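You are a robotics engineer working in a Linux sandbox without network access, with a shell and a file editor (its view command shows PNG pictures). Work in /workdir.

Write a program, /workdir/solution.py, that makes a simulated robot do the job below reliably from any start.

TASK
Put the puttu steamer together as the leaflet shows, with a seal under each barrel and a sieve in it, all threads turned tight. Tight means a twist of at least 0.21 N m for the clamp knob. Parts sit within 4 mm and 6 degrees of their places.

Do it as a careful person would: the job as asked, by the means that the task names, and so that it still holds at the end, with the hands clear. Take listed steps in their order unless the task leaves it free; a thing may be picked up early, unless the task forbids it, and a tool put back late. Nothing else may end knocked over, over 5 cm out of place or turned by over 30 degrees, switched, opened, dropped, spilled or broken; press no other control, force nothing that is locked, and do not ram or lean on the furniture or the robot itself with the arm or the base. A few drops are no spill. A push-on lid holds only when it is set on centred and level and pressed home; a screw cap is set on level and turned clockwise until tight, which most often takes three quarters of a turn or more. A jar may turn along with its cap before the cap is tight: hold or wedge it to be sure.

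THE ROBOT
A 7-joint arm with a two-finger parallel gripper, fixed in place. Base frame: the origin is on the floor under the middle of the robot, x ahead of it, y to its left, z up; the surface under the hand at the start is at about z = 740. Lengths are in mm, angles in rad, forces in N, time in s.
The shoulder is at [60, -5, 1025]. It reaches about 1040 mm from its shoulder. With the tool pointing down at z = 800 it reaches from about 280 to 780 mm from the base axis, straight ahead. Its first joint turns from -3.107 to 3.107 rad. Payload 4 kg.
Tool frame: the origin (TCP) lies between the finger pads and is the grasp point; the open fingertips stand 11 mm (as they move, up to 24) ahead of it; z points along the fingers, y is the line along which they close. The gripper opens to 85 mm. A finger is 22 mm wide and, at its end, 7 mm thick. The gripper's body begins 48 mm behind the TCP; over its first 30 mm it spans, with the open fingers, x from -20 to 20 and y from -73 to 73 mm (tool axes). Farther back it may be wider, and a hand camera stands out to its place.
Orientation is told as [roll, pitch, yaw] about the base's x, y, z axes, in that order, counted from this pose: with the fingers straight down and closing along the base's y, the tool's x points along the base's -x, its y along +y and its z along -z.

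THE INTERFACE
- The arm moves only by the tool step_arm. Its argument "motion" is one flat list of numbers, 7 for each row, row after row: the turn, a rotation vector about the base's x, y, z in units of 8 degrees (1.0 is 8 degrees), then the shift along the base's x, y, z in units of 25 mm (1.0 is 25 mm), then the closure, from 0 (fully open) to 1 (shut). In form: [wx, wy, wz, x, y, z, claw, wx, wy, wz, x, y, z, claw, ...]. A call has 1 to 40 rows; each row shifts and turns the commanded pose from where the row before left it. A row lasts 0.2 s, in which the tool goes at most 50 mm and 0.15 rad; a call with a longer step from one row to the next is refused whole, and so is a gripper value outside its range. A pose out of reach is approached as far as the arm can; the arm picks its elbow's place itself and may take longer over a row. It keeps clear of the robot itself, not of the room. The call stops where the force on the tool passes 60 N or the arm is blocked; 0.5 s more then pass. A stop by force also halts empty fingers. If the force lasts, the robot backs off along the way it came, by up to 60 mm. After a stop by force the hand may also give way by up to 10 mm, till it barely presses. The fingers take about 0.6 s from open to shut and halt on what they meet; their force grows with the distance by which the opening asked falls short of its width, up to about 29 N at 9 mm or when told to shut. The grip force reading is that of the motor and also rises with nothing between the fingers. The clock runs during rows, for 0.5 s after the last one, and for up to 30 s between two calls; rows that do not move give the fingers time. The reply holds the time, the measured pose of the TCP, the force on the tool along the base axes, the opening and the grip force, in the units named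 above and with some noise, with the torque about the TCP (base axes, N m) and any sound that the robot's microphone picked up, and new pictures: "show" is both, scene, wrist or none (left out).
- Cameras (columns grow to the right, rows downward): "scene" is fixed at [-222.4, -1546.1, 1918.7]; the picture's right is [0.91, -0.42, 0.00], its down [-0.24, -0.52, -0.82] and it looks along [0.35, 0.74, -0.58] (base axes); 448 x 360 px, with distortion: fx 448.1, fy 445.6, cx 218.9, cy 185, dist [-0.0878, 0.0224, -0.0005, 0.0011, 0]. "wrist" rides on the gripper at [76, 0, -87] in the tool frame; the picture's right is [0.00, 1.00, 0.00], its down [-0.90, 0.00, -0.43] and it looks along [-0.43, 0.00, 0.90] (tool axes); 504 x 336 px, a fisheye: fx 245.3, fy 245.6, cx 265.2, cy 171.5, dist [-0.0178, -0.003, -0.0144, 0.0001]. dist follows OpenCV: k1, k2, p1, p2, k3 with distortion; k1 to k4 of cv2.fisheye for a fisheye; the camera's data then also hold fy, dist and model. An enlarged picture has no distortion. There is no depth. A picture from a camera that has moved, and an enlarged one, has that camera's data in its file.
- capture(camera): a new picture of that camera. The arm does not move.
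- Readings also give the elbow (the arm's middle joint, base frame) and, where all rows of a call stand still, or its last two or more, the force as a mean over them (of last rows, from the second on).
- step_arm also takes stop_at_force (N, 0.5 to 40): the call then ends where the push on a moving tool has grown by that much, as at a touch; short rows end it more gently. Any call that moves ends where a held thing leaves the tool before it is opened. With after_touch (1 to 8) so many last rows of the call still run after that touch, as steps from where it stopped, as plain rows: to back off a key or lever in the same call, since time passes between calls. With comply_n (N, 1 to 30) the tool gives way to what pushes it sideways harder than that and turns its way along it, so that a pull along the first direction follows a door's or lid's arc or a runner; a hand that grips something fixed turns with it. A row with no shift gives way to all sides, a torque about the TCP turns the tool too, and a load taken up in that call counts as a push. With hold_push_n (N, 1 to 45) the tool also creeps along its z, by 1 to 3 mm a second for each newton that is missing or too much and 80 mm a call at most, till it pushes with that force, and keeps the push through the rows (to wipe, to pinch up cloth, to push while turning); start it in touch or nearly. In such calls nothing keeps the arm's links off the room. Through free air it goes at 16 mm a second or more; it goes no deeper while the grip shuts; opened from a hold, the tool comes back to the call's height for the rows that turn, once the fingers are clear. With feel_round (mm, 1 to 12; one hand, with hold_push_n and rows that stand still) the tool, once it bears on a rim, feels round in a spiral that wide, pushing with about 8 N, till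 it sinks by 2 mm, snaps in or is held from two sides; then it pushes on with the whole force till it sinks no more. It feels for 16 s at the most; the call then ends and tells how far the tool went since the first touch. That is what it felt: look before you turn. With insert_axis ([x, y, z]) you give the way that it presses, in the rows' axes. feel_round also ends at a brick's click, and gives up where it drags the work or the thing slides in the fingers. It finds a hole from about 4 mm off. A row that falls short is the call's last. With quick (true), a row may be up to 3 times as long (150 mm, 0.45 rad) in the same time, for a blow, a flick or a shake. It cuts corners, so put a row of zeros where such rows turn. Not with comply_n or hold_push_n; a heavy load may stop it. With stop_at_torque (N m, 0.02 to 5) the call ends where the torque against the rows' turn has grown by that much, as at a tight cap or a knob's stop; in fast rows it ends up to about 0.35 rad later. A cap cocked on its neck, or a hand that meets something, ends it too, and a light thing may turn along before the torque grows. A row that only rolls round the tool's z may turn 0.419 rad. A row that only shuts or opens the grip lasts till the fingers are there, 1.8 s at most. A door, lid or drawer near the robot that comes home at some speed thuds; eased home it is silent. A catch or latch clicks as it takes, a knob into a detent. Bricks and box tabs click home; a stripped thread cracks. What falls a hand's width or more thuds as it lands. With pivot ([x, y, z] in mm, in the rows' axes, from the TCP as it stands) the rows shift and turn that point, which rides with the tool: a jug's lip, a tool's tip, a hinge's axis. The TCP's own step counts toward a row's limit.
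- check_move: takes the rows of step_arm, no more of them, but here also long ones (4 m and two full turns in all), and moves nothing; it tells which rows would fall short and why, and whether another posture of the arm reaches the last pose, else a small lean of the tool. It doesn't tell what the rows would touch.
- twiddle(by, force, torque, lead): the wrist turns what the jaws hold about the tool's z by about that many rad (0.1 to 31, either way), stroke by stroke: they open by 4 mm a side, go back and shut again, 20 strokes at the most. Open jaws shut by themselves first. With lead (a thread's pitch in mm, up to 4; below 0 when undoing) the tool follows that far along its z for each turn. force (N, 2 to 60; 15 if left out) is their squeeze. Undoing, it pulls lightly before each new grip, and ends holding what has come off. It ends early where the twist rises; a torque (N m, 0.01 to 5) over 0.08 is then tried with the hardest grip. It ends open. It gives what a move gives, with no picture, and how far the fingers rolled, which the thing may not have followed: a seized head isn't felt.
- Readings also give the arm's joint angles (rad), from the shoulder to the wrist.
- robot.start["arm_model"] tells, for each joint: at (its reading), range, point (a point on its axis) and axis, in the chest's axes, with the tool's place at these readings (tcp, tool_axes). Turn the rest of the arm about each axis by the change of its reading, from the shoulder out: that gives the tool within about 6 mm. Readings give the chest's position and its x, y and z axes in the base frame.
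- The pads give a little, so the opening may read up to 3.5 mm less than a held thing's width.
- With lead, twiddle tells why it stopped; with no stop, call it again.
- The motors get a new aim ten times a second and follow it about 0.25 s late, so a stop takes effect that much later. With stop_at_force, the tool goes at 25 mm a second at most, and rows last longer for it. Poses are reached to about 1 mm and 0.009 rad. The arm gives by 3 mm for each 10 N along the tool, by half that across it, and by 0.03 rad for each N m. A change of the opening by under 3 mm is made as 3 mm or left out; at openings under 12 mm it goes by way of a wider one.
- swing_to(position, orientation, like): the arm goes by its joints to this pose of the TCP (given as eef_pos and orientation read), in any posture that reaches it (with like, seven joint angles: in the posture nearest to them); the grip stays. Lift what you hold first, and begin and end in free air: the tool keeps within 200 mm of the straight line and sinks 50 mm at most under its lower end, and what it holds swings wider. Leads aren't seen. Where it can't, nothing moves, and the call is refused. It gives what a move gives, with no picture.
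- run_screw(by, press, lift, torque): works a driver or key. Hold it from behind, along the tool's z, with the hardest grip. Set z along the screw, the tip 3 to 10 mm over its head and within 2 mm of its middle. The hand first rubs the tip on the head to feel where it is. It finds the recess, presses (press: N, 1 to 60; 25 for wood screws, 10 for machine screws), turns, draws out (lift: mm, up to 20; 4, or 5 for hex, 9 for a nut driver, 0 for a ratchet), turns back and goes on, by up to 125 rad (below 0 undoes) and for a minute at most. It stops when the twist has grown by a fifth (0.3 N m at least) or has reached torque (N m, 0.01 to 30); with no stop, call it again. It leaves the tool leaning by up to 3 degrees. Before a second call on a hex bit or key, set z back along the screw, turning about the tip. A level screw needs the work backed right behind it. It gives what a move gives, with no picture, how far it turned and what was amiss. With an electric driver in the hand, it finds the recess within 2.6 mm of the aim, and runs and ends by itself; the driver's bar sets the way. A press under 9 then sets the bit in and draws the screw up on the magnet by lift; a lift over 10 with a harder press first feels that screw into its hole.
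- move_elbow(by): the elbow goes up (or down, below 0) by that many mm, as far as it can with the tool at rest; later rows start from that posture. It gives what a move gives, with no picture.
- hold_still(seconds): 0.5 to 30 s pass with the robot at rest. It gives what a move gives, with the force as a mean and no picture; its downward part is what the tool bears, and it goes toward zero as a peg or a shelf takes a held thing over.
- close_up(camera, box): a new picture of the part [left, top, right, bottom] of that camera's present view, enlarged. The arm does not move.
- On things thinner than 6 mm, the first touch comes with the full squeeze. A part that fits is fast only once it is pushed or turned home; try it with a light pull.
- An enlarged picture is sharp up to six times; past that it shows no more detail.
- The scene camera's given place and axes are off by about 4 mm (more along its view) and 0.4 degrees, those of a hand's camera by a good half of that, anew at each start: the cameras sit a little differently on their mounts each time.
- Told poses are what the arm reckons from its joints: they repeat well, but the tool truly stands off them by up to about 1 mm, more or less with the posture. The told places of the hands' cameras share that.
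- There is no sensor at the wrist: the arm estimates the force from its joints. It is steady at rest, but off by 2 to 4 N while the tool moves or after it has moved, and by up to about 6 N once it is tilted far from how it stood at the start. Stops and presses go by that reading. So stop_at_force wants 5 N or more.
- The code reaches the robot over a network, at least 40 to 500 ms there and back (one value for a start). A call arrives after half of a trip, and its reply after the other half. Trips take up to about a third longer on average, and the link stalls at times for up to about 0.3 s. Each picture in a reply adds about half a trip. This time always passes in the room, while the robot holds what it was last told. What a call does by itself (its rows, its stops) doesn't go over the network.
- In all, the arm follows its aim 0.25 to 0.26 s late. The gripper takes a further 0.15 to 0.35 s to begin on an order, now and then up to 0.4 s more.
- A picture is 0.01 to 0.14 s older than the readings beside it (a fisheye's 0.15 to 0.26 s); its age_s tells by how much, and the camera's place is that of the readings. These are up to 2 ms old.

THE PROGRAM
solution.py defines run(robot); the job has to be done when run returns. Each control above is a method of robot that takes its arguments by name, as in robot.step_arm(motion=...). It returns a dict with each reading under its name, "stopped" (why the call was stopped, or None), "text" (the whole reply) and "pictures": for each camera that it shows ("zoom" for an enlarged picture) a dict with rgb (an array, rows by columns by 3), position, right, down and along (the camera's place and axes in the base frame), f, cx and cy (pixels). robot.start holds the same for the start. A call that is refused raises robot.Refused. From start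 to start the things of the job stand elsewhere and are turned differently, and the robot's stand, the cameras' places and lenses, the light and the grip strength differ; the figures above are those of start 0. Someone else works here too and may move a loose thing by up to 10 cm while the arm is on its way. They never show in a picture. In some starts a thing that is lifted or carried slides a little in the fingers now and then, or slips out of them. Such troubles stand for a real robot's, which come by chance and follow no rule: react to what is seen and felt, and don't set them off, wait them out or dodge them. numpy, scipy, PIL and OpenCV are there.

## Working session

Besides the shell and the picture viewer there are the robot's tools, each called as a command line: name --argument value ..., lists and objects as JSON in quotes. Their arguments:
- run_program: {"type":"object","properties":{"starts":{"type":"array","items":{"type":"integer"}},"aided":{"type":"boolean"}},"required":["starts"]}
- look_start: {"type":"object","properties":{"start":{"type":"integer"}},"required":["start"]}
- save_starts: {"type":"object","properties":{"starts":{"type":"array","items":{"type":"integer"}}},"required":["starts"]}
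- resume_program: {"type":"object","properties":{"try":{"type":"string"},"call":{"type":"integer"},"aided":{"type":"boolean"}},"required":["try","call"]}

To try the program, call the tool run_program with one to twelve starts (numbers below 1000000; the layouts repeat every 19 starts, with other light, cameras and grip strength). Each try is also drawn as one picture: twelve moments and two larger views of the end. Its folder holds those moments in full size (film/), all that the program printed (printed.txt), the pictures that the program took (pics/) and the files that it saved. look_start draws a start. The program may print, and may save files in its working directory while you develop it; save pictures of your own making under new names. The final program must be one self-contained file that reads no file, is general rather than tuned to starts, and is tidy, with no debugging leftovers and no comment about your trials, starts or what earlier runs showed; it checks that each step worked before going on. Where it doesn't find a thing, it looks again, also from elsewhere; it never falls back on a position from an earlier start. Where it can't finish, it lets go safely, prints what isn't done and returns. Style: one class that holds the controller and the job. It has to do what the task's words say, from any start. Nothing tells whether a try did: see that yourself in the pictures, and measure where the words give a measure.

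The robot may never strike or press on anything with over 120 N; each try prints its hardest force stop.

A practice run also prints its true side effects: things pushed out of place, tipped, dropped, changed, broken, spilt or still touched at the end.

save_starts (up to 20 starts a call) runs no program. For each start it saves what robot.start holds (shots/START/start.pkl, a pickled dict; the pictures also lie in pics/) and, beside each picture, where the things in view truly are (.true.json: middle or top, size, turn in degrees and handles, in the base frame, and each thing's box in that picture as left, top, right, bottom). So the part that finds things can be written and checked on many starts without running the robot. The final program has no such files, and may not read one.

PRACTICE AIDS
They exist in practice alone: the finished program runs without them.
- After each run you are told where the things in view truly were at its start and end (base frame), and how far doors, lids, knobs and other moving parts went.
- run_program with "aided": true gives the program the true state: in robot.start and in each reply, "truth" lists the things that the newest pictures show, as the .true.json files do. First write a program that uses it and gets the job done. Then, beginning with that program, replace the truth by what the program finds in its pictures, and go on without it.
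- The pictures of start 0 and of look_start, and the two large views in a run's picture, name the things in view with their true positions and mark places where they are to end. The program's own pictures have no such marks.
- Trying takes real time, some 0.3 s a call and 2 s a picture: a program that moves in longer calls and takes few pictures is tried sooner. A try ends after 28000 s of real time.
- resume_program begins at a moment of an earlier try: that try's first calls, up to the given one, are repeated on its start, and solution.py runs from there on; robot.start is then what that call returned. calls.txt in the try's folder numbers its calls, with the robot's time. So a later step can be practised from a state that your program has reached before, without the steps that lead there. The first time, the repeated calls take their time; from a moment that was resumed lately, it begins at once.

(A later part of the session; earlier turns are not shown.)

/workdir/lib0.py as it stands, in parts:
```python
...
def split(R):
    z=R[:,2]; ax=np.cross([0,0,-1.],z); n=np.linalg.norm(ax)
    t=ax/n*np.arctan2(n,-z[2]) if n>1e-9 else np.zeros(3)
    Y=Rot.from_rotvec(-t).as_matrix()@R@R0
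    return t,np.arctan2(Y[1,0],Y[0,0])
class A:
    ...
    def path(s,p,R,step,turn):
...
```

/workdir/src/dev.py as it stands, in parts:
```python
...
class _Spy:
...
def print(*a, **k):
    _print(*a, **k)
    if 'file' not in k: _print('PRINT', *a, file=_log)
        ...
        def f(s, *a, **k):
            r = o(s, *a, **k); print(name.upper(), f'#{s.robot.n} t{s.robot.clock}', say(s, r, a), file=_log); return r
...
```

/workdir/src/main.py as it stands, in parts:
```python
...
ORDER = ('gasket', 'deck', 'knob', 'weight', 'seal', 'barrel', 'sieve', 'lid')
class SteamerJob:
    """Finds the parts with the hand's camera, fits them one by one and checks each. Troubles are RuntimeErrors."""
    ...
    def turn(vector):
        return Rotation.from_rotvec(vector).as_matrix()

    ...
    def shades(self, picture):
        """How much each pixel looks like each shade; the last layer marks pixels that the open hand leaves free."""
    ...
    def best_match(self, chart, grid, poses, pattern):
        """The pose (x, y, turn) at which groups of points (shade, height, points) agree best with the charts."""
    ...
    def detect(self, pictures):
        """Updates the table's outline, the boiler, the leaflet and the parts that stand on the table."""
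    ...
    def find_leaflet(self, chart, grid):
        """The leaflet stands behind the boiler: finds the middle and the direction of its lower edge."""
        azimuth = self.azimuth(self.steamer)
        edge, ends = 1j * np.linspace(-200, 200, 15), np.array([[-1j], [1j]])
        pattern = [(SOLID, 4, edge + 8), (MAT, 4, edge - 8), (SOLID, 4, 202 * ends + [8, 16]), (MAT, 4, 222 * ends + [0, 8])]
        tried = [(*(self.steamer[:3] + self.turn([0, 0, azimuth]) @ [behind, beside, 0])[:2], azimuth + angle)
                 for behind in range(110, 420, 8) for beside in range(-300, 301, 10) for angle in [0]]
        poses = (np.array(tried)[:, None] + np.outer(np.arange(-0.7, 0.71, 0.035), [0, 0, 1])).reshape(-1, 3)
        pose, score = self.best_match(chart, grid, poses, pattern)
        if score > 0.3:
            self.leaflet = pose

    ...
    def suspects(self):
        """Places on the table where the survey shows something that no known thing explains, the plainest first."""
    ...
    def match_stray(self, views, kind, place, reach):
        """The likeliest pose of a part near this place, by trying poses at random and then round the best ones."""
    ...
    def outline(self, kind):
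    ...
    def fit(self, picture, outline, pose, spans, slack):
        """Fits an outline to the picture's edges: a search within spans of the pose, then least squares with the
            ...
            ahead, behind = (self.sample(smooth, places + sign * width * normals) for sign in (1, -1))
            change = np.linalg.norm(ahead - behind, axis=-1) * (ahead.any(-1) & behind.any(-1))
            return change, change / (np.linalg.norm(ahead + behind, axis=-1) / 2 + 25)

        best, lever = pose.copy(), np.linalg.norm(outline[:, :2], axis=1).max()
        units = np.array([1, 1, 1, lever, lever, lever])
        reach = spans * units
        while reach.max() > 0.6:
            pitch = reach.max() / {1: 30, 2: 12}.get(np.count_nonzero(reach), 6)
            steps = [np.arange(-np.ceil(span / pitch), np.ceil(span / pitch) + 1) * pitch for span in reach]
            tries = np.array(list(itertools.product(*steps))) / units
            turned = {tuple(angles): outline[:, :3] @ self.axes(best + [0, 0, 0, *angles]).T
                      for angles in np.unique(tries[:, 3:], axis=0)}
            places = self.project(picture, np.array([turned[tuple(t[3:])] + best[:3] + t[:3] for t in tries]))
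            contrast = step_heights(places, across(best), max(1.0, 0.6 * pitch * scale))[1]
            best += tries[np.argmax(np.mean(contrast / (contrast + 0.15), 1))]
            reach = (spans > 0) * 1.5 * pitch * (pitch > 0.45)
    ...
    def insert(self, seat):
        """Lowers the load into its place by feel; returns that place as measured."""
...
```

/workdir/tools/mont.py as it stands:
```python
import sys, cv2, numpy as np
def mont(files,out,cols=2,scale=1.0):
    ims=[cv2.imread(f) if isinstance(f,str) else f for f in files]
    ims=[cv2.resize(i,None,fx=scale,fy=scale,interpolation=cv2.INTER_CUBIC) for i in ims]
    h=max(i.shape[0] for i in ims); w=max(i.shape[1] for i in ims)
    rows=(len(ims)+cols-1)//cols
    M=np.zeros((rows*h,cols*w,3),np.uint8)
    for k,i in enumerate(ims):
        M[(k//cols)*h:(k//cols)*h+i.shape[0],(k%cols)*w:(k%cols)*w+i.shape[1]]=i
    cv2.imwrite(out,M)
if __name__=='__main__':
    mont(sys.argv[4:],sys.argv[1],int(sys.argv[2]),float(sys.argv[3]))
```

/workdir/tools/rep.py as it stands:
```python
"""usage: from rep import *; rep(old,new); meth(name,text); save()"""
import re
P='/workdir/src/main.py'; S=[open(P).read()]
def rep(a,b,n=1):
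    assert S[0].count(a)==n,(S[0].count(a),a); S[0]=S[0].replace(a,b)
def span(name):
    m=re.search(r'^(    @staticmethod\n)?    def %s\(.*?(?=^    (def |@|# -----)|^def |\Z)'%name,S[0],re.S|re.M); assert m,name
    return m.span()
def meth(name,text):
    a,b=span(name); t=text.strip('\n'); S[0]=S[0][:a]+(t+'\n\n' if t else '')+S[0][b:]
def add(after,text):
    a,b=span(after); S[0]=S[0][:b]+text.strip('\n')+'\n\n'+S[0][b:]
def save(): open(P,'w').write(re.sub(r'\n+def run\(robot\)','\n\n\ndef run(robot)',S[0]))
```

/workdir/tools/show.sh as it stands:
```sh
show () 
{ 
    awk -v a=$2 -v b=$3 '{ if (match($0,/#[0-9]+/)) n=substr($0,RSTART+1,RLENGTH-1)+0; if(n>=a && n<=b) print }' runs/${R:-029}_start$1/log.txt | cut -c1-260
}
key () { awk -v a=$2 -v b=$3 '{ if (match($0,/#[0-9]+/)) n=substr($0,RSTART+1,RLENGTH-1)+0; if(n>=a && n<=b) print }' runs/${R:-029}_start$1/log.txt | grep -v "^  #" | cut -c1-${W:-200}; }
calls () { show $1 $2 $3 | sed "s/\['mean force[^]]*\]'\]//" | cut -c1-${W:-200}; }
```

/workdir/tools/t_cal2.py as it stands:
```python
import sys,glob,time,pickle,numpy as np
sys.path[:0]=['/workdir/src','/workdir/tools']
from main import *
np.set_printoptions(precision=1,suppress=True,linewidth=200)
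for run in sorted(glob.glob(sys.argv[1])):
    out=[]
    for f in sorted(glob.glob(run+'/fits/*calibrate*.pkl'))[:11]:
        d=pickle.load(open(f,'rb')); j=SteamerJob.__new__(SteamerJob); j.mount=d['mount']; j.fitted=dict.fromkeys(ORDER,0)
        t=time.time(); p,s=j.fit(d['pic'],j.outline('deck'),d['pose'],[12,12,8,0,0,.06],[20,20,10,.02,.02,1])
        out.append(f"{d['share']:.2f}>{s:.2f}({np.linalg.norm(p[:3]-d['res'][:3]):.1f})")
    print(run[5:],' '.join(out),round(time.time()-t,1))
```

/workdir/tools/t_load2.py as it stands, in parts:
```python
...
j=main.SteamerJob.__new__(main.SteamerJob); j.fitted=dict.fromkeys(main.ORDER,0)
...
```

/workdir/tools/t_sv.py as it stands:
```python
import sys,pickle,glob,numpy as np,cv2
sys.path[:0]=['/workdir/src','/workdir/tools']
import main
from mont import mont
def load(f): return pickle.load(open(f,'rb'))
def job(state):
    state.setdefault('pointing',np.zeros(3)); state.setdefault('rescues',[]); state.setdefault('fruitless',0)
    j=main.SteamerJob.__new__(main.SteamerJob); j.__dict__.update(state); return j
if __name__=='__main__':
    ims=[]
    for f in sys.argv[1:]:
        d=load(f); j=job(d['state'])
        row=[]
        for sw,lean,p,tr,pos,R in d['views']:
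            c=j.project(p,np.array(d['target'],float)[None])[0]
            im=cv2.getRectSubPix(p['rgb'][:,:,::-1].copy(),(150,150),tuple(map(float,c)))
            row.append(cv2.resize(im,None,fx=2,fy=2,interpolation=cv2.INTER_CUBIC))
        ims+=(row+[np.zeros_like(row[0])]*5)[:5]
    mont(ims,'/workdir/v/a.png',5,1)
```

run_program --starts '[19,20,21,22,23,24,25,26,27,28,29,30]' --aided true

```text
start 19: the program did not end by itself; ended at 35 s after 20 calls; force stops 0; side effects: none; picture: runs/038_start19/film.png
truly, at the start (base frame, mm): boiler gasket middle [477.0, -374.0, 744.0], turned -85.0 degrees; nozzle deck middle [493.0, 147.0, 755.0], turned -92.0 degrees; vent weight middle [398.0, 292.0, 756.0], turned 91.0 degrees; nozzle seal middle [254.0, 10.0, 744.0], turned 114.0 degrees; puttu barrel middle [646.0, 410.0, 808.0], turned -137.0 degrees; barrel sieve middle [276.0, -597.0, 792.0], turned -146.0 degrees; barrel lid middle [406.0, -570.0, 756.0], turned 168.0 degrees; nozzle seal middle [503.0, 334.0, 744.0], turned 52.0 degrees; puttu barrel middle [354.0, 355.0, 808.0], turned 47.0 degrees; barrel sieve middle [664.0, -484.0, 792.0], turned -1.0 degrees; barrel lid middle [251.0, -240.0, 756.0], turned 65.0 degrees; nozzle seal middle [288.0, 151.0, 744.0], turned 31.0 degrees; puttu barrel middle [614.0, 314.0, 808.0], turned -88.0 degrees; barrel sieve middle [350.0, -718.0, 792.0], turned -7.0 degrees; barrel lid middle [578.0, -632.0, 756.0], turned -31.0 degrees; clamp knob middle [614.0, -100.0, 751.0], turned 140.0 degrees
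truly, at the end (base frame, mm): boiler gasket middle [477.0, -374.0, 744.0], turned -85.0 degrees; nozzle deck middle [493.0, 147.0, 755.0], turned -92.0 degrees; vent weight middle [398.0, 292.0, 756.0], turned 91.0 degrees; nozzle seal middle [254.0, 10.0, 744.0], turned 114.0 degrees; puttu barrel middle [646.0, 410.0, 808.0], turned -137.0 degrees; barrel sieve middle [276.0, -597.0, 792.0], turned -146.0 degrees; barrel lid middle [406.0, -570.0, 756.0], turned 168.0 degrees; nozzle seal middle [503.0, 334.0, 744.0], turned 52.0 degrees; puttu barrel middle [354.0, 355.0, 808.0], turned 47.0 degrees; barrel sieve middle [664.0, -484.0, 792.0], turned -1.0 degrees; barrel lid middle [251.0, -240.0, 756.0], turned 65.0 degrees; nozzle seal middle [288.0, 151.0, 744.0], turned 31.0 degrees; puttu barrel middle [614.0, 314.0, 808.0], turned -88.0 degrees; barrel sieve middle [350.0, -718.0, 792.0], turned -7.0 degrees; barrel lid middle [578.0, -632.0, 756.0], turned -31.0 degrees; clamp knob middle [614.0, -100.0, 751.0], turned 140.0 degrees

start 20: the program did not end by itself; ended at 44 s after 20 calls; force stops 0; side effects: none; picture: runs/038_start20/film.png
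truly, at the start (base frame, mm): boiler gasket middle [653.0, -386.0, 744.0], turned -94.0 degrees; nozzle deck middle [576.0, 155.0, 755.0], turned -90.0 degrees; vent weight middle [346.0, -12.0, 756.0], turned 92.0 degrees; nozzle seal middle [410.0, 64.0, 744.0], turned -76.0 degrees; puttu barrel middle [434.0, 352.0, 808.0], turned -34.0 degrees; barrel sieve middle [359.0, -559.0, 792.0], turned 108.0 degrees; barrel lid middle [484.0, -690.0, 756.0], turned -139.0 degrees; nozzle seal middle [394.0, 180.0, 744.0], turned -98.0 degrees; puttu barrel middle [821.0, 240.0, 808.0], turned -49.0 degrees; barrel sieve middle [545.0, -568.0, 792.0], turned 115.0 degrees; barrel lid middle [459.0, -493.0, 756.0], turned -69.0 degrees; nozzle seal middle [394.0, 261.0, 744.0], turned -96.0 degrees; puttu barrel middle [493.0, 439.0, 808.0], turned 6.0 degrees; barrel sieve middle [697.0, -573.0, 792.0], turned 155.0 degrees; barrel lid middle [349.0, -664.0, 756.0], turned 110.0 degrees; clamp knob middle [385.0, -294.0, 751.0], turned 73.0 degrees
truly, at the end (base frame, mm): boiler gasket middle [653.0, -386.0, 744.0], turned -94.0 degrees; nozzle deck middle [576.0, 155.0, 755.0], turned -90.0 degrees; vent weight middle [346.0, -12.0, 756.0], turned 92.0 degrees; nozzle seal middle [410.0, 64.0, 744.0], turned -76.0 degrees; puttu barrel middle [434.0, 352.0, 808.0], turned -34.0 degrees; barrel sieve middle [359.0, -559.0, 792.0], turned 108.0 degrees; barrel lid middle [484.0, -690.0, 756.0], turned -139.0 degrees; nozzle seal middle [394.0, 180.0, 744.0], turned -98.0 degrees; puttu barrel middle [821.0, 240.0, 808.0], turned -49.0 degrees; barrel sieve middle [545.0, -568.0, 792.0], turned 115.0 degrees; barrel lid middle [459.0, -493.0, 756.0], turned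 -69.0 degrees; nozzle seal middle [394.0, 261.0, 744.0], turned -96.0 degrees; puttu barrel middle [493.0, 439.0, 808.0], turned 6.0 degrees; barrel sieve middle [697.0, -573.0, 792.0], turned 155.0 degrees; barrel lid middle [349.0, -664.0, 756.0], turned 110.0 degrees; clamp knob middle [385.0, -294.0, 751.0], turned 73.0 degrees

start 21: the program did not end by itself; ended at 42 s after 20 calls; force stops 0; side effects: none; picture: runs/038_start21/film.png
truly, at the start (base frame, mm): boiler gasket middle [140.0, -604.0, 744.0], turned -134.0 degrees; nozzle deck middle [520.0, -185.0, 755.0], turned -135.0 degrees; vent weight middle [510.0, -378.0, 756.0], turned -10.0 degrees; nozzle seal middle [220.0, -182.0, 744.0], turned -156.0 degrees; puttu barrel middle [742.0, -275.0, 808.0], turned 22.0 degrees; barrel sieve middle [-90.0, -651.0, 792.0], turned -169.0 degrees; barrel lid middle [-31.0, -563.0, 756.0], turned -132.0 degrees; nozzle seal middle [321.0, -139.0, 744.0], turned -173.0 degrees; puttu barrel middle [683.0, -39.0, 808.0], turned -143.0 degrees; barrel sieve middle [74.0, -443.0, 792.0], turned -5.0 degrees; barrel lid middle [120.0, -819.0, 756.0], turned -12.0 degrees; nozzle seal middle [530.0, 56.0, 744.0], turned -60.0 degrees; puttu barrel middle [647.0, -382.0, 808.0], turned 37.0 degrees; barrel sieve middle [238.0, -758.0, 792.0], turned -60.0 degrees; barrel lid middle [-56.0, -771.0, 756.0], turned -76.0 degrees; clamp knob middle [-116.0, -533.0, 751.0], turned 173.0 degrees
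truly, at the end (base frame, mm): boiler gasket middle [140.0, -604.0, 744.0], turned -134.0 degrees; nozzle deck middle [520.0, -185.0, 755.0], turned -135.0 degrees; vent weight middle [510.0, -378.0, 756.0], turned -10.0 degrees; nozzle seal middle [220.0, -182.0, 744.0], turned -156.0 degrees; puttu barrel middle [742.0, -275.0, 808.0], turned 22.0 degrees; barrel lid middle [-31.0, -563.0, 756.0], turned -132.0 degrees; nozzle seal middle [321.0, -139.0, 744.0], turned -173.0 degrees; puttu barrel middle [683.0, -39.0, 808.0], turned -143.0 degrees; barrel sieve middle [74.0, -443.0, 792.0], turned -5.0 degrees; barrel lid middle [120.0, -819.0, 756.0], turned -12.0 degrees; nozzle seal middle [530.0, 56.0, 744.0], turned -60.0 degrees; puttu barrel middle [647.0, -382.0, 808.0], turned 37.0 degrees; barrel sieve middle [238.0, -758.0, 792.0], turned -60.0 degrees; clamp knob middle [117.0, -323.0, 751.0], turned -177.0 degrees; clamp knob middle [201.0, -269.0, 751.0], turned 21.0 degrees; puttu boiler middle [296.0, -395.0, 792.0], turned -135.0 degrees

start 22: the program did not end by itself; ended at 37 s after 22 calls; force stops 0; side effects: none; picture: runs/038_start22/film.png
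truly, at the start (base frame, mm): boiler gasket middle [174.0, -608.0, 744.0], turned 133.0 degrees; nozzle deck middle [714.0, -258.0, 755.0], turned 137.0 degrees; vent weight middle [258.0, -298.0, 756.0], turned -141.0 degrees; nozzle seal middle [364.0, -149.0, 744.0], turned 74.0 degrees; puttu barrel middle [525.0, -72.0, 808.0], turned 174.0 degrees; barrel sieve middle [14.0, -691.0, 792.0], turned -32.0 degrees; barrel lid middle [103.0, -469.0, 756.0], turned -125.0 degrees; nozzle seal middle [595.0, 13.0, 744.0], turned 30.0 degrees; puttu barrel middle [815.0, -36.0, 808.0], turned -108.0 degrees; barrel sieve middle [141.0, -875.0, 792.0], turned 89.0 degrees; barrel lid middle [-159.0, -699.0, 756.0], turned 58.0 degrees; nozzle seal middle [469.0, -210.0, 744.0], turned 22.0 degrees; puttu barrel middle [686.0, 57.0, 808.0], turned 53.0 degrees; barrel sieve middle [324.0, -842.0, 792.0], turned 7.0 degrees; barrel lid middle [-75.0, -653.0, 756.0], turned 21.0 degrees; clamp knob middle [29.0, -563.0, 751.0], turned -138.0 degrees
truly, at the end (base frame, mm): boiler gasket middle [174.0, -608.0, 744.0], turned 133.0 degrees; nozzle deck middle [714.0, -258.0, 755.0], turned 137.0 degrees; vent weight middle [258.0, -298.0, 756.0], turned -141.0 degrees; nozzle seal middle [364.0, -149.0, 744.0], turned 74.0 degrees; puttu barrel middle [525.0, -72.0, 808.0], turned 174.0 degrees; barrel sieve middle [14.0, -691.0, 792.0], turned -32.0 degrees; barrel lid middle [103.0, -469.0, 756.0], turned -125.0 degrees; nozzle seal middle [595.0, 13.0, 744.0], turned 30.0 degrees; puttu barrel middle [815.0, -36.0, 808.0], turned -108.0 degrees; barrel sieve middle [141.0, -875.0, 792.0], turned 89.0 degrees; barrel lid middle [-159.0, -699.0, 756.0], turned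 58.0 degrees; nozzle seal middle [469.0, -210.0, 744.0], turned 22.0 degrees; puttu barrel middle [686.0, 57.0, 808.0], turned 53.0 degrees; barrel sieve middle [324.0, -842.0, 792.0], turned 7.0 degrees; barrel lid middle [-75.0, -653.0, 756.0], turned 21.0 degrees; clamp knob middle [29.0, -563.0, 751.0], turned -138.0 degrees

start 23: the program ran to its end; ended at 1392 s after 735 calls; force stops 0; side effects: none; picture: runs/038_start23/film.png
truly, at the start (base frame, mm): boiler gasket middle [577.0, -329.0, 744.0], turned 172.0 degrees; nozzle deck middle [560.0, 191.0, 755.0], turned -91.0 degrees; vent weight middle [371.0, 212.0, 756.0], turned 160.0 degrees; nozzle seal middle [369.0, 137.0, 744.0], turned 163.0 degrees; puttu barrel middle [479.0, 375.0, 808.0], turned -70.0 degrees; barrel sieve middle [537.0, -533.0, 792.0], turned -80.0 degrees; barrel lid middle [381.0, -296.0, 756.0], turned 68.0 degrees; nozzle seal middle [388.0, 290.0, 744.0], turned 167.0 degrees; puttu barrel middle [593.0, 441.0, 808.0], turned 10.0 degrees; barrel sieve middle [453.0, -609.0, 792.0], turned -9.0 degrees; barrel lid middle [602.0, -628.0, 756.0], turned 87.0 degrees; nozzle seal middle [373.0, 449.0, 744.0], turned -66.0 degrees; puttu barrel middle [763.0, 327.0, 808.0], turned 39.0 degrees; barrel sieve middle [672.0, -494.0, 792.0], turned 45.0 degrees; barrel lid middle [371.0, -626.0, 756.0], turned 82.0 degrees; clamp knob middle [345.0, -464.0, 751.0], turned -9.0 degrees
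truly, at the end (base frame, mm): nozzle deck middle [536.0, -67.0, 839.0], turned -91.0 degrees; nozzle seal middle [522.0, -113.0, 832.0], turned 161.0 degrees; puttu barrel middle [521.0, -113.0, 904.0], turned -125.0 degrees; barrel lid middle [521.0, -113.0, 975.0], turned 97.0 degrees; puttu barrel middle [603.0, -69.0, 904.0], turned -37.0 degrees; barrel lid middle [524.0, -20.0, 975.0], turned 133.0 degrees; nozzle seal middle [524.0, -20.0, 832.0], turned -123.0 degrees; puttu barrel middle [524.0, -21.0, 904.0], turned 11.0 degrees; barrel lid middle [603.0, -69.0, 975.0], turned 138.0 degrees; clamp knob middle [604.0, -167.0, 840.0], turned 21.0 degrees; clamp knob middle [435.0, -65.0, 840.0], turned 63.0 degrees; clamp knob middle [608.0, 30.0, 840.0], turned 154.0 degrees; puttu boiler middle [537.0, -67.0, 792.0], turned -91.0 degrees
the steamer is put together

start 24: the program ran to its end; ended at 1383 s after 808 calls; force stops 0; side effects: none; picture: runs/038_start24/film.png
truly, at the start (base frame, mm): boiler gasket middle [572.0, -390.0, 744.0], turned 92.0 degrees; nozzle deck middle [511.0, 189.0, 755.0], turned -95.0 degrees; vent weight middle [336.0, 71.0, 756.0], turned 37.0 degrees; nozzle seal middle [318.0, 360.0, 744.0], turned 23.0 degrees; puttu barrel middle [404.0, 389.0, 808.0], turned 169.0 degrees; barrel sieve middle [340.0, -675.0, 792.0], turned -147.0 degrees; barrel lid middle [373.0, -321.0, 756.0], turned -91.0 degrees; nozzle seal middle [317.0, 159.0, 744.0], turned 49.0 degrees; puttu barrel middle [686.0, 369.0, 808.0], turned 0.0 degrees; barrel sieve middle [431.0, -417.0, 792.0], turned -76.0 degrees; barrel lid middle [676.0, -574.0, 756.0], turned -52.0 degrees; nozzle seal middle [315.0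, 256.0, 744.0], turned -94.0 degrees; puttu barrel middle [567.0, 409.0, 808.0], turned -158.0 degrees; barrel sieve middle [383.0, -586.0, 792.0], turned -100.0 degrees; barrel lid middle [344.0, -468.0, 756.0], turned -54.0 degrees; clamp knob middle [638.0, -142.0, 751.0], turned 108.0 degrees
truly, at the end (base frame, mm): nozzle deck middle [504.0, -107.0, 839.0], turned 150.0 degrees; vent weight middle [497.0, -118.0, 852.0], turned -8.0 degrees; nozzle seal middle [471.0, -71.0, 832.0], turned -43.0 degrees; puttu barrel middle [469.0, -165.0, 904.0], turned 98.0 degrees; barrel lid middle [469.0, -165.0, 975.0], turned -67.0 degrees; nozzle seal middle [470.0, -165.0, 832.0], turned 38.0 degrees; puttu barrel middle [470.0, -72.0, 904.0], turned -41.0 degrees; barrel lid middle [470.0, -72.0, 975.0], turned -19.0 degrees; nozzle seal middle [552.0, -119.0, 832.0], turned -154.0 degrees; puttu barrel middle [550.0, -119.0, 904.0], turned 150.0 degrees; barrel lid middle [551.0, -119.0, 975.0], turned -8.0 degrees; clamp knob middle [556.0, -21.0, 840.0], turned 107.0 degrees; clamp knob middle [554.0, -218.0, 840.0], turned 134.0 degrees; clamp knob middle [384.0, -118.0, 840.0], turned 78.0 degrees; puttu boiler middle [486.0, -119.0, 792.0], turned -90.0 degrees
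the deck does not sit right
the deck went to its place and is nowhere else, but its seat could not be confirmed
the steamer is put together

start 25: the program did not end by itself; ended at 52 s after 24 calls; force stops 0; side effects: none; picture: runs/038_start25/film.png
truly, at the start (base frame, mm): boiler gasket middle [75.0, -812.0, 744.0], turned -150.0 degrees; nozzle deck middle [514.0, -225.0, 755.0], turned -135.0 degrees; vent weight middle [385.0, -5.0, 756.0], turned -88.0 degrees; nozzle seal middle [593.0, -9.0, 744.0], turned 130.0 degrees; puttu barrel middle [691.0, 50.0, 808.0], turned 152.0 degrees; barrel sieve middle [-129.0, -622.0, 792.0], turned 166.0 degrees; barrel lid middle [73.0, -461.0, 756.0], turned 175.0 degrees; nozzle seal middle [388.0, -115.0, 744.0], turned -156.0 degrees; puttu barrel middle [634.0, -115.0, 808.0], turned -8.0 degrees; barrel sieve middle [-43.0, -479.0, 792.0], turned 111.0 degrees; barrel lid middle [-206.0, -693.0, 756.0], turned 22.0 degrees; nozzle seal middle [452.0, -31.0, 744.0], turned -121.0 degrees; puttu barrel middle [755.0, -62.0, 808.0], turned 82.0 degrees; barrel sieve middle [283.0, -667.0, 792.0], turned -6.0 degrees; barrel lid middle [-85.0, -710.0, 756.0], turned -77.0 degrees; clamp knob middle [135.0, -520.0, 751.0], turned 110.0 degrees
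truly, at the end (base frame, mm): boiler gasket middle [75.0, -812.0, 744.0], turned -150.0 degrees; nozzle deck middle [514.0, -225.0, 755.0], turned -135.0 degrees; vent weight middle [385.0, -5.0, 756.0], turned -88.0 degrees; nozzle seal middle [593.0, -9.0, 744.0], turned 130.0 degrees; puttu barrel middle [691.0, 50.0, 808.0], turned 152.0 degrees; barrel lid middle [73.0, -461.0, 756.0], turned 175.0 degrees; nozzle seal middle [388.0, -115.0, 744.0], turned -156.0 degrees; puttu barrel middle [634.0, -115.0, 808.0], turned -8.0 degrees; barrel sieve middle [-43.0, -479.0, 792.0], turned 111.0 degrees; nozzle seal middle [452.0, -31.0, 744.0], turned -121.0 degrees; puttu barrel middle [755.0, -62.0, 808.0], turned 82.0 degrees; barrel sieve middle [283.0, -667.0, 792.0], turned -6.0 degrees; barrel lid middle [-85.0, -710.0, 756.0], turned -77.0 degrees; clamp knob middle [135.0, -520.0, 751.0], turned 110.0 degrees; clamp knob middle [217.0, -575.0, 751.0], turned -53.0 degrees; clamp knob middle [159.0, -281.0, 751.0], turned -67.0 degrees

start 26: the program did not end by itself; ended at 34 s after 20 calls; force stops 0; side effects: none; picture: runs/038_start26/film.png
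truly, at the start (base frame, mm): boiler gasket middle [457.0, -452.0, 744.0], turned 1.0 degrees; nozzle deck middle [461.0, 130.0, 755.0], turned -82.0 degrees; vent weight middle [272.0, -102.0, 756.0], turned 147.0 degrees; nozzle seal middle [263.0, 286.0, 744.0], turned -155.0 degrees; puttu barrel middle [273.0, 201.0, 808.0], turned -131.0 degrees; barrel sieve middle [483.0, -761.0, 792.0], turned 140.0 degrees; barrel lid middle [489.0, -613.0, 756.0], turned 44.0 degrees; nozzle seal middle [274.0, 44.0, 744.0], turned -105.0 degrees; puttu barrel middle [727.0, 159.0, 808.0], turned 115.0 degrees; barrel sieve middle [310.0, -638.0, 792.0], turned -172.0 degrees; barrel lid middle [343.0, -759.0, 756.0], turned -154.0 degrees; nozzle seal middle [437.0, 403.0, 744.0], turned -41.0 degrees; puttu barrel middle [588.0, 336.0, 808.0], turned -24.0 degrees; barrel sieve middle [739.0, -431.0, 792.0], turned 103.0 degrees; barrel lid middle [269.0, -488.0, 756.0], turned -61.0 degrees; clamp knob middle [253.0, -305.0, 751.0], turned 69.0 degrees
truly, at the end (base frame, mm): boiler gasket middle [457.0, -452.0, 744.0], turned 1.0 degrees; nozzle deck middle [461.0, 130.0, 755.0], turned -82.0 degrees; vent weight middle [272.0, -102.0, 756.0], turned 147.0 degrees; nozzle seal middle [263.0, 286.0, 744.0], turned -155.0 degrees; puttu barrel middle [273.0, 201.0, 808.0], turned -131.0 degrees; barrel sieve middle [483.0, -761.0, 792.0], turned 140.0 degrees; barrel lid middle [489.0, -613.0, 756.0], turned 44.0 degrees; nozzle seal middle [274.0, 44.0, 744.0], turned -105.0 degrees; puttu barrel middle [727.0, 159.0, 808.0], turned 115.0 degrees; barrel sieve middle [310.0, -638.0, 792.0], turned -172.0 degrees; barrel lid middle [343.0, -759.0, 756.0],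 turned -154.0 degrees; nozzle seal middle [437.0, 403.0, 744.0], turned -41.0 degrees; puttu barrel middle [588.0, 336.0, 808.0], turned -24.0 degrees; barrel sieve middle [739.0, -431.0, 792.0], turned 103.0 degrees; barrel lid middle [269.0, -488.0, 756.0], turned -61.0 degrees; clamp knob middle [253.0, -305.0, 751.0], turned 69.0 degrees

start 27: the program did not end by itself; ended at 49 s after 26 calls; force stops 0; side effects: none; picture: runs/038_start27/film.png
truly, at the start (base frame, mm): boiler gasket middle [508.0, -284.0, 744.0], turned -86.0 degrees; nozzle deck middle [493.0, 245.0, 755.0], turned -90.0 degrees; vent weight middle [241.0, 186.0, 756.0], turned -46.0 degrees; nozzle seal middle [268.0, 112.0, 744.0], turned 106.0 degrees; puttu barrel middle [331.0, 383.0, 808.0], turned -85.0 degrees; barrel sieve middle [602.0, -524.0, 792.0], turned -108.0 degrees; barrel lid middle [380.0, -463.0, 756.0], turned 41.0 degrees; nozzle seal middle [306.0, 204.0, 744.0], turned -79.0 degrees; puttu barrel middle [519.0, 540.0, 808.0], turned -133.0 degrees; barrel sieve middle [525.0, -442.0, 792.0], turned 37.0 degrees; barrel lid middle [279.0, -544.0, 756.0], turned -173.0 degrees; nozzle seal middle [336.0, 520.0, 744.0], turned -166.0 degrees; puttu barrel middle [524.0, 423.0, 808.0], turned 9.0 degrees; barrel sieve middle [762.0, -405.0, 792.0], turned 45.0 degrees; barrel lid middle [488.0, -571.0, 756.0], turned 6.0 degrees; clamp knob middle [265.0, -154.0, 751.0], turned -78.0 degrees
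truly, at the end (base frame, mm): boiler gasket middle [508.0, -284.0, 744.0], turned -86.0 degrees; nozzle deck middle [493.0, 245.0, 755.0], turned -90.0 degrees; vent weight middle [241.0, 186.0, 756.0], turned -46.0 degrees; nozzle seal middle [268.0, 112.0, 744.0], turned 106.0 degrees; puttu barrel middle [331.0, 383.0, 808.0], turned -85.0 degrees; barrel sieve middle [602.0, -524.0, 792.0], turned -108.0 degrees; barrel lid middle [380.0, -463.0, 756.0], turned 41.0 degrees; nozzle seal middle [306.0, 204.0, 744.0], turned -79.0 degrees; puttu barrel middle [519.0, 540.0, 808.0], turned -133.0 degrees; barrel sieve middle [525.0, -442.0, 792.0], turned 37.0 degrees; barrel lid middle [279.0, -544.0, 756.0], turned -173.0 degrees; nozzle seal middle [336.0, 520.0, 744.0], turned -166.0 degrees; puttu barrel middle [524.0, 423.0, 808.0], turned 9.0 degrees; barrel sieve middle [762.0, -405.0, 792.0], turned 45.0 degrees; barrel lid middle [488.0, -571.0, 756.0], turned 6.0 degrees; clamp knob middle [265.0, -154.0, 751.0], turned -78.0 degrees

start 28: the program did not end by itself; ended at 38 s after 24 calls; force stops 0; side effects: none; picture: runs/038_start28/film.png
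truly, at the start (base frame, mm): boiler gasket middle [456.0, -381.0, 744.0], turned 5.0 degrees; nozzle deck middle [476.0, 155.0, 755.0], turned -90.0 degrees; vent weight middle [267.0, -236.0, 756.0], turned -1.0 degrees; nozzle seal middle [267.0, 79.0, 744.0], turned 177.0 degrees; puttu barrel middle [611.0, 347.0, 808.0], turned 88.0 degrees; barrel sieve middle [497.0, -582.0, 792.0], turned 28.0 degrees; barrel lid middle [241.0, -402.0, 756.0], turned 6.0 degrees; nozzle seal middle [403.0, 448.0, 744.0], turned 94.0 degrees; puttu barrel middle [669.0, 193.0, 808.0], turned -150.0 degrees; barrel sieve middle [582.0, -646.0, 792.0], turned -87.0 degrees; barrel lid middle [283.0, -562.0, 756.0], turned 18.0 degrees; nozzle seal middle [375.0, 348.0, 744.0], turned 108.0 degrees; puttu barrel middle [657.0, 98.0, 808.0], turned 104.0 degrees; barrel sieve middle [378.0, -545.0, 792.0], turned -1.0 degrees; barrel lid middle [266.0, -709.0, 756.0], turned -159.0 degrees; clamp knob middle [284.0, -171.0, 751.0], turned -157.0 degrees
truly, at the end (base frame, mm): boiler gasket middle [456.0, -381.0, 744.0], turned 5.0 degrees; nozzle deck middle [476.0, 155.0, 755.0], turned -90.0 degrees; vent weight middle [267.0, -236.0, 756.0], turned -1.0 degrees; nozzle seal middle [267.0, 79.0, 744.0], turned 177.0 degrees; puttu barrel middle [611.0, 347.0, 808.0], turned 88.0 degrees; barrel sieve middle [497.0, -582.0, 792.0], turned 28.0 degrees; barrel lid middle [241.0, -402.0, 756.0], turned 6.0 degrees; nozzle seal middle [403.0, 448.0, 744.0], turned 94.0 degrees; puttu barrel middle [669.0, 193.0, 808.0], turned -150.0 degrees; barrel sieve middle [582.0, -646.0, 792.0], turned -87.0 degrees; barrel lid middle [283.0, -562.0, 756.0], turned 18.0 degrees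; nozzle seal middle [375.0, 348.0, 744.0], turned 108.0 degrees; puttu barrel middle [657.0, 98.0, 808.0], turned 104.0 degrees; barrel sieve middle [378.0, -545.0, 792.0], turned -1.0 degrees; barrel lid middle [266.0, -709.0, 756.0], turned -159.0 degrees; clamp knob middle [284.0, -171.0, 751.0], turned -157.0 degrees

start 29: the program ran to its end; ended at 1366 s after 767 calls; force stops 0; side effects: none; picture: runs/038_start29/film.png
truly, at the start (base frame, mm): boiler gasket middle [490.0, -371.0, 744.0], turned -94.0 degrees; nozzle deck middle [465.0, 158.0, 755.0], turned -89.0 degrees; vent weight middle [222.0, -229.0, 756.0], turned 80.0 degrees; nozzle seal middle [289.0, 67.0, 744.0], turned -17.0 degrees; puttu barrel middle [667.0, 352.0, 808.0], turned -179.0 degrees; barrel sieve middle [741.0, -438.0, 792.0], turned -82.0 degrees; barrel lid middle [334.0, -440.0, 756.0], turned 148.0 degrees; nozzle seal middle [267.0, 191.0, 744.0], turned -14.0 degrees; puttu barrel middle [399.0, 361.0, 808.0], turned 84.0 degrees; barrel sieve middle [654.0, -628.0, 792.0], turned 135.0 degrees; barrel lid middle [259.0, -648.0, 756.0], turned -20.0 degrees; nozzle seal middle [273.0, 316.0, 744.0], turned 13.0 degrees; puttu barrel middle [632.0, -20.0, 808.0], turned 122.0 degrees; barrel sieve middle [541.0, -561.0, 792.0], turned 54.0 degrees; barrel lid middle [378.0, -629.0, 756.0], turned -14.0 degrees; clamp knob middle [306.0, -541.0, 751.0], turned -67.0 degrees
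truly, at the end (base frame, mm): boiler gasket middle [450.0, -125.0, 819.0], turned -107.0 degrees; nozzle deck middle [458.0, -113.0, 839.0], turned 149.0 degrees; vent weight middle [451.0, -125.0, 852.0], turned 110.0 degrees; nozzle seal middle [422.0, -171.0, 832.0], turned -17.0 degrees; puttu barrel middle [424.0, -77.0, 904.0], turned 138.0 degrees; barrel lid middle [423.0, -170.0, 975.0], turned -179.0 degrees; nozzle seal middle [505.0, -126.0, 832.0], turned -73.0 degrees; puttu barrel middle [423.0, -170.0, 904.0], turned 10.0 degrees; barrel lid middle [504.0, -127.0, 975.0], turned 37.0 degrees; nozzle seal middle [425.0, -78.0, 832.0], turned -64.0 degrees; puttu barrel middle [504.0, -126.0, 904.0], turned 109.0 degrees; barrel lid middle [424.0, -76.0, 975.0], turned 36.0 degrees; clamp knob middle [505.0, -225.0, 840.0], turned -42.0 degrees; clamp knob middle [509.0, -27.0, 840.0], turned -102.0 degrees; clamp knob middle [336.0, -122.0, 840.0], turned -26.0 degrees; puttu boiler middle [438.0, -124.0, 792.0], turned -91.0 degrees
the steamer is put together

start 30: the program ran to its end; ended at 1752 s after 820 calls; force stops 0; side effects: none; picture: runs/038_start30/film.png
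truly, at the start (base frame, mm): boiler gasket middle [683.0, -392.0, 744.0], turned 74.0 degrees; nozzle deck middle [476.0, 205.0, 755.0], turned -90.0 degrees; vent weight middle [325.0, -282.0, 756.0], turned 29.0 degrees; nozzle seal middle [304.0, 146.0, 744.0], turned 148.0 degrees; puttu barrel middle [389.0, 486.0, 808.0], turned -103.0 degrees; barrel sieve middle [294.0, -552.0, 792.0], turned 178.0 degrees; barrel lid middle [245.0, -365.0, 756.0], turned 62.0 degrees; nozzle seal middle [361.0, 386.0, 744.0], turned 34.0 degrees; puttu barrel middle [686.0, 380.0, 808.0], turned 109.0 degrees; barrel sieve middle [409.0, -459.0, 792.0], turned -42.0 degrees; barrel lid middle [475.0, -601.0, 756.0], turned 70.0 degrees; nozzle seal middle [292.0, 267.0, 744.0], turned 149.0 degrees; puttu barrel middle [480.0, 382.0, 808.0], turned 3.0 degrees; barrel sieve middle [486.0, -494.0, 792.0], turned 12.0 degrees; barrel lid middle [412.0, -333.0, 756.0], turned 93.0 degrees; clamp knob middle [325.0, -334.0, 751.0], turned 125.0 degrees
truly, at the end (base frame, mm): boiler gasket middle [452.0, -69.0, 819.0], turned 20.0 degrees; nozzle deck middle [438.0, -69.0, 839.0], turned -91.0 degrees; vent weight middle [453.0, -69.0, 852.0], turned 51.0 degrees; nozzle seal middle [425.0, -115.0, 832.0], turned 142.0 degrees; puttu barrel middle [505.0, -69.0, 904.0], turned -168.0 degrees; barrel lid middle [424.0, -116.0, 975.0], turned 108.0 degrees; nozzle seal middle [426.0, -23.0, 832.0], turned -76.0 degrees; puttu barrel middle [426.0, -21.0, 904.0], turned 74.0 degrees; barrel lid middle [426.0, -22.0, 975.0], turned 121.0 degrees; nozzle seal middle [507.0, -69.0, 832.0], turned 94.0 degrees; puttu barrel middle [424.0, -116.0, 904.0], turned -56.0 degrees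; barrel lid middle [506.0, -69.0, 975.0], turned 127.0 degrees; clamp knob middle [508.0, -168.0, 840.0], turned 160.0 degrees; clamp knob middle [338.0, -68.0, 840.0], turned -2.0 degrees; clamp knob middle [510.0, 29.0, 840.0], turned 70.0 degrees; puttu boiler middle [440.0, -69.0, 792.0], turned -91.0 degrees
the deck left the fingers
the steamer is put together
```

```bash
cd /workdir; for s in 19 22 27; do echo == $s; cat runs/038_start$s/printed.txt | tail -5; tail -3 runs/038_start$s/log.txt | cut -c1-200; tail -2 runs/038_start$s/calls.txt | cut -c1-200; done; free -m; nproc; cat /sys/fs/cgroup/memory.max 2>/dev/null; cat /sys/fs/cgroup/memory.events 2>/dev/null
```

```text
== 19
  #17 t28.8 rows21  p[477.1, 137.2, 908.3] F[-0.6, 0.0, -0.9] T-0.09 w85.3 j7 -0.161 e[169, 17, 1431] ['mean force: [-0.74, 0.16, -1.0]']
FIT 001_calibrate_deck #18 share 0.79 at [503.99 143.97 741.08] d [-2.26 -2.28  1.08] [ 0.08 -0.1  -0.49] err [-2.61 -2.56  1.08]
  #19 t35.3 rows15  p[506.2, 145.0, 844.8] F[-1.1, 0.6, 1.7] T-0.04 w85.3 j7 -0.923 e[283, 92, 1369] ['mean force: [-0.74, 0.66, 0.79]']
19 35.3 s step_arm
20 35.4 s close_up
== 22
  #19 t28.0 rows9  p[91.8, -328.3, 1116.0] F[-0.2, 1.1, -0.5] T-0.07 w85.2 j7 -0.126 e[12, 62, 1438] ['mean force: [-0.02, 1.91, -0.43]']
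DETECT #20 t28.0 (None, array([ 376.25, -403.75,  740.  ,    0.  ,    0.  ,    2.37]), [], [('dec', 704, -266), ('gas', 176, -609), ('sea', 596, 14), ('sea', 366, -149), ('sea', 471, -209), ('lid', 10
  #21 t36.8 rows25  p[675.3, -254.1, 908.7] F[-1.2, 2.2, 0.1] T0.07 w85.2 j7 -0.003 e[302, -107, 1352] ['mean force: [-0.92, 2.02, 0.19]']
21 36.8 s step_arm
22 36.8 s close_up
== 27
  #23 t41.5 rows21  p[479.3, 229.6, 908.5] F[0.8, 1.1, 0.1] T0.15 w85.2 j7 -0.295 e[195, 39, 1421] ['mean force: [0.52, 1.28, -0.17]']
FIT 001_calibrate_deck #24 share 0.77 at [506.14 242.53 739.2 ] d [-0.11 -1.22 -0.8 ] [0.11 0.14 0.27] err [-0.46 -2.58 -0.8 ]
  #25 t48.3 rows15  p[507.4, 242.7, 844.7] F[-0.3, 0.0, -0.6] T0.15 w85.2 j7 -1.038 e[295, 121, 1352] ['mean force: [-0.09, 0.06, -0.86]']
25 48.3 s step_arm
26 48.5 s close_up
               total        used        free      shared  buff/cache   available
Mem:            3984         421        2628          13        1182        3562
Swap:              0           0           0
2
```

```bash
cd /workdir; cat > tools/t_mem.py <<'E'
import sys,glob,time,pickle,numpy as np,tracemalloc,resource
sys.path[:0]=['/workdir/src','/workdir/tools']
from main import *
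from t_sv import load,job
def peak(name,f):
    tracemalloc.start(); t=time.process_time(); f(); print(name, 'peak MB', tracemalloc.get_traced_memory()[1]>>20, 's', round(time.process_time()-t,1)); tracemalloc.stop()
print('base', resource.getrusage(0).ru_maxrss>>10)
d=load(sorted(glob.glob('runs/037_start18/fits/*calibrate*.pkl'))[0]); j=SteamerJob.__new__(SteamerJob); j.mount=d['mount']; j.fitted=dict.fromkeys(ORDER,0)
peak('fit4',lambda: j.fit(d['pic'],j.outline('deck'),d['pose'],[12,12,8,0,0,.06],[20,20,10,.02,.02,1]))
peak('fit3',lambda: j.fit(d['pic'],j.outline('deck'),d['pose'],[24,24,0,0,0,.2],[20,20,10,.02,.02,1]))
d=load('runs/037_start12/stray_654_knob.pkl'); j=job(d['state'])
views=[(v[2],j.shades(v[2])) for v in d['views']]
peak('match',lambda: j.match_stray(views,'knob',np.array(d['target']),d['reach']))
P=load('runs/037_start12/survey626.pkl'); j.pictures=P+P[:6]
peak('suspects',lambda: j.suspects())
j.fitted=dict.fromkeys(ORDER,0); j.steamer=None; j.leaflet=None; j.loose=[]
P=load(sorted(glob.glob('runs/037_start12/survey*.pkl'),key=lambda f:int(f.split('survey')[1][:-4]))[0])
peak('detect',lambda: j.detect(P+P[:6]))
print('max', resource.getrusage(0).ru_maxrss>>10)
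E
python3 tools/t_mem.py; dmesg 2>/dev/null | tail -5
```

```text
base 90
fit4 peak MB 723 s 5.5
fit3 peak MB 58 s 0.5
match peak MB 39 s 1.2
suspects peak MB 133 s 0.8
detect peak MB 253 s 4.8
max 1006
```

```bash
cd /workdir; python3 - <<'E'
import sys; sys.path.insert(0,'/workdir/tools')
from rep import *
rep("{1: 30, 2: 12}.get(np.count_nonzero(reach), 6)","{1: 30, 2: 12, 3: 6, 4: 3}[np.count_nonzero(reach)]")
rep("""        tried = [(*(self.steamer[:3] + self.turn([0, 0, azimuth]) @ [behind, beside, 0])[:2], azimuth + angle)
                 for behind in range(110, 420, 8) for beside in range(-300, 301, 10) for angle in [0]]
        poses = (np.array(tried)[:, None] + np.outer(np.arange(-0.7, 0.71, 0.035), [0, 0, 1])).reshape(-1, 3)
        pose, score = self.best_match(chart, grid, poses, pattern)
""","""        offsets = np.array(list(itertools.product(range(110, 420, 8), range(-300, 301, 10), [0])))
        places = (self.steamer[:3] + offsets @ self.turn([0, 0, azimuth]).T) * [1, 1, 0]
        pose, score = max((self.best_match(chart, grid, places + [0, 0, azimuth + angle], pattern)
                           for angle in np.arange(-0.7, 0.71, 0.035)), key=lambda match: match[1])
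""")
save()
E
python3 tools/t_mem.py; python3 tools/t_cal2.py 'runs/037_*'; . tools/show.sh; R=038; W=200; grep -n "deck\|PRINT" runs/038_start24/log.txt | head -40 | cut -c1-200
```

```text
base 89
fit4 peak MB 63 s 0.8
fit3 peak MB 58 s 0.5
match peak MB 39 s 1.3
suspects peak MB 133 s 0.9
detect peak MB 192 s 4.5
max 365
037_start1 0.78>0.79(0.0) 0.80>0.80(0.0) 0.74>0.77(0.0) 0.84>0.85(0.0) 0.82>0.81(0.0) 0.81>0.83(0.0) 0.77>0.77(0.0) 0.4
037_start10 0.84>0.86(0.0) 0.81>0.82(0.0) 0.88>0.91(0.0) 0.90>0.88(0.0) 0.81>0.77(0.0) 0.88>0.88(0.0) 0.86>0.87(0.0) 0.4
037_start12 0.81>0.81(0.0) 0.81>0.81(0.0) 0.83>0.82(0.0) 0.82>0.79(0.0) 0.78>0.76(0.0) 0.81>0.83(0.0) 0.79>0.80(0.0) 0.4
037_start15 0.84>0.80(0.0) 0.85>0.85(0.0) 0.87>0.87(0.0) 0.86>0.85(0.0) 0.84>0.84(0.0) 0.87>0.88(0.0) 0.83>0.86(0.0) 0.4
037_start17 0.80>0.80(0.0) 0.80>0.80(0.1) 0.74>0.73(0.0) 0.79>0.79(0.1) 0.84>0.86(0.0) 0.77>0.77(0.0) 0.77>0.78(0.0) 0.4
037_start18 0.75>0.82(0.1) 0.55>0.83(0.5) 0.81>0.78(0.0) 0.88>0.85(0.1) 0.34>0.86(7.2) 0.70>0.80(0.2) 0.54>0.82(0.5) 0.55>0.80(0.4) 0.84>0.84(0.1) 0.82>0.81(0.1) 0.44>0.83(0.8) 0.4
037_start2 0.75>0.78(0.0) 0.73>0.80(0.2) 0.74>0.81(0.1) 0.78>0.79(0.0) 0.85>0.85(0.0) 0.81>0.84(0.0) 0.77>0.78(0.0) 0.4
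037_start3 0.84>0.81(0.0) 0.86>0.85(0.0) 0.85>0.82(0.0) 0.79>0.78(0.0) 0.81>0.82(0.0) 0.86>0.86(0.0) 0.82>0.83(0.0) 0.4
037_start4 0.80>0.82(0.0) 0.85>0.84(0.0) 0.88>0.86(0.0) 0.87>0.87(0.0) 0.82>0.87(0.0) 0.84>0.84(0.0) 0.83>0.83(0.0) 0.4
037_start8 0.81>0.81(0.0) 0.81>0.84(0.0) 0.81>0.81(0.0) 0.83>0.83(0.0) 0.88>0.88(0.0) 0.83>0.83(0.0) 0.81>0.80(0.0) 0.4
13:FIT 001_calibrate_deck #20 share 0.79 at [526.49 189.02 740.63] d [0.24 2.77 0.63] [0.11 0.13 0.33] err [1.95 1.26 0.63]
15:FIT 002_calibrate_deck #22 share 0.81 at [525.26 186.15 739.24] d [-0.99 -0.1  -0.76] [0.11 0.01 0.22] err [ 0.72 -1.58 -0.76]
17:FIT 003_calibrate_deck #24 share 0.81 at [522.81 185.99 739.2 ] d [-3.44 -0.26 -0.8 ] [-0.15 -0.09  0.24] err [-1.73 -1.74 -0.8 ]
19:FIT 004_calibrate_deck #26 share 0.84 at [526.21 186.55 740.26] d [-0.04  0.3   0.26] [0.15 0.03 0.21] err [ 1.67 -1.18  0.26]
21:FIT 005_calibrate_deck #28 share 0.86 at [526.54 188.04 739.41] d [ 0.29  1.79 -0.59] [0.12 0.21 0.08] err [ 2.01  0.34 -0.59]
23:FIT 006_calibrate_deck #30 share 0.80 at [524.92 189.71 739.7 ] d [-1.33  3.46 -0.3 ] [-0.05  0.35  0.19] err [ 0.38  1.99 -0.3 ]
25:FIT 007_calibrate_deck #32 share 0.80 at [522.56 189.65 739.43] d [-3.69  3.4  -0.57] [-0.26  0.16  0.21] err [-1.98  1.92 -0.57]
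61:PLAN_GRASP #61 t132.8 ('deck', 500, array([3.51, 0.  ]), 0)
64:FIT 014_pick_deck #64 share 0.64 at [523.96 187.99 740.  ] d [0.21 1.74 0.  ] [0.   0.   0.21] err [-0.58  0.26  0.  ]
71:FIT 015_measure_load_deck #70 share 0.76 at [ 497.06 -119.25  869.25] d [-0.34 -0.17  3.15] [0.   0.   0.01] err [-0.25 -0.42  0.25]
75:INSERT #73 t156.7 ('deck', np.float64(85.5), array([ 0.86, -0.1 ]))
79:FIT 016_locate_deck_deck #77 share 0.34 at [ 498.17 -119.24  824.  ] d [0.83 0.35 0.  ] [ 0.    0.   -0.51] err [-0.99  0.51 -1.  ]
80:FIT 017_locate_deck_deck #78 share 0.31 at [ 497.08 -118.88  824.  ] d [-0.27  0.71  0.  ] [ 0.    0.   -0.22] err [-2.14  0.9  -1.  ]
81:FIT 018_locate_deck_deck #79 share 0.30 at [ 498.11 -119.39  824.  ] d [0.76 0.21 0.  ] [ 0.    0.   -0.38] err [-1.08  0.38 -1.  ]
82:PRINT the deck does not sit right
92:DETECT #95 t187.7 (None, array([ 497.35, -119.6 ,  740.  ,    0.  ,    0.  ,    3.15]), ['deck'], [('sea', 316, 159), ('sea', 314, 256), ('sea', 316, 361), ('lid', 344, -466), ('lid', 374, -319), (
99:DETECT #107 t205.8 (None, array([ 497.35, -119.6 ,  740.  ,    0.  ,    0.  ,    3.15]), ['deck'], [('sea', 316, 159), ('sea', 314, 256), ('sea', 316, 361), ('lid', 374, -319), ('lid', 344, -466), 
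111:MATCH_STRAY #120 t236.0 ('deck', 2, 'score 0.09', array([1014.48,  547.82,  793.76]), 20, [])
122:MATCH_STRAY #134 t262.6 ('deck', 4, 'score 0.52', array([ 496.5, -121. ,  843. ]), 0, [([506.0, -108.0, 840.0], 1)])
124:FIT 019_locate_deck_deck #136 share 0.32 at [ 497.26 -120.57  824.  ] d [-0.09 -0.98  0.  ] [ 0.    0.   -0.31] err [-1.94 -0.8  -1.  ]
125:FIT 020_locate_deck_deck #137 share 0.32 at [ 497.29 -120.54  824.  ] d [-0.06 -0.94  0.  ] [ 0.    0.   -0.29] err [-1.92 -0.76 -1.  ]
126:FIT 021_locate_deck_deck #138 share 0.32 at [ 497.49 -119.1   824.  ] d [0.14 0.5  0.  ] [ 0.    0.   -0.29] err [-1.72  0.68 -1.  ]
127:PRINT the deck went to its place and is nowhere else, but its seat could not be confirmed
128:INSTALL #138 t267.8 ('deck',)
302:FIT 034_locate_deck_deck #300 share 0.46 at [ 494.91 -118.92  824.  ] d [-2.43  0.67  0.  ] [ 0.    0.   -0.08] err [-1.34 -0.12  0.  ]
382:FIT 036_locate_deck_deck #379 share 0.50 at [ 495.28 -118.92  824.  ] d [0.37 0.01 0.  ] [ 0.    0.   -0.08] err [-0.95 -0.12  0.  ]
442:FIT 038_locate_deck_deck #438 share 0.58 at [ 495.47 -119.11  824.  ] d [ 0.2  -0.19  0.  ] [ 0.    0.   -0.07] err [-1.74 -0.32  0.  ]
502:FIT 040_locate_deck_deck #497 share 0.54 at [ 495.45 -119.12  824.  ] d [-0.03 -0.02  0.  ] [ 0.    0.   -0.09] err [-1.75 -0.35  0.  ]
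528:FIT 042_locate_deck_deck #522 share 0.53 at [ 495.49 -118.81  824.  ] d [0.04 0.31 0.  ] [ 0.    0.   -0.29] err [-1.65 -0.06  0.  ]
555:FIT 044_locate_deck_deck #548 share 0.57 at [ 495.53 -119.07  824.  ] d [ 0.04 -0.26  0.  ] [ 0.    0.   -0.06] err [-1.59 -0.34  0.  ]
578:FIT 046_locate_deck_deck #570 share 0.48 at [ 495.56 -119.07  824.  ] d [0.03 0.   0.  ] [0. 0. 0.] err [-1.57 -0.33  0.  ]
590:FIT 048_sight_seat_deck #579 share 0.45 at [ 495.88 -118.88  824.  ] d [0.32 0.18 0.  ] [ 0.    0.   -0.13] err [-1.22 -0.16  0.  ]
871:PRINT the steamer is put together
872:END [('gasket', [497.0, -119.0, 819.0], 0), ('deck', [504.0, -107.0, 839.0], 0), ('weight', [497.0, -118.0, 852.0], 0), ('seal', [471.0, -71.0, 832.0], 0), ('barrel', [469.0, -165.0, 904.0], 0), (
```

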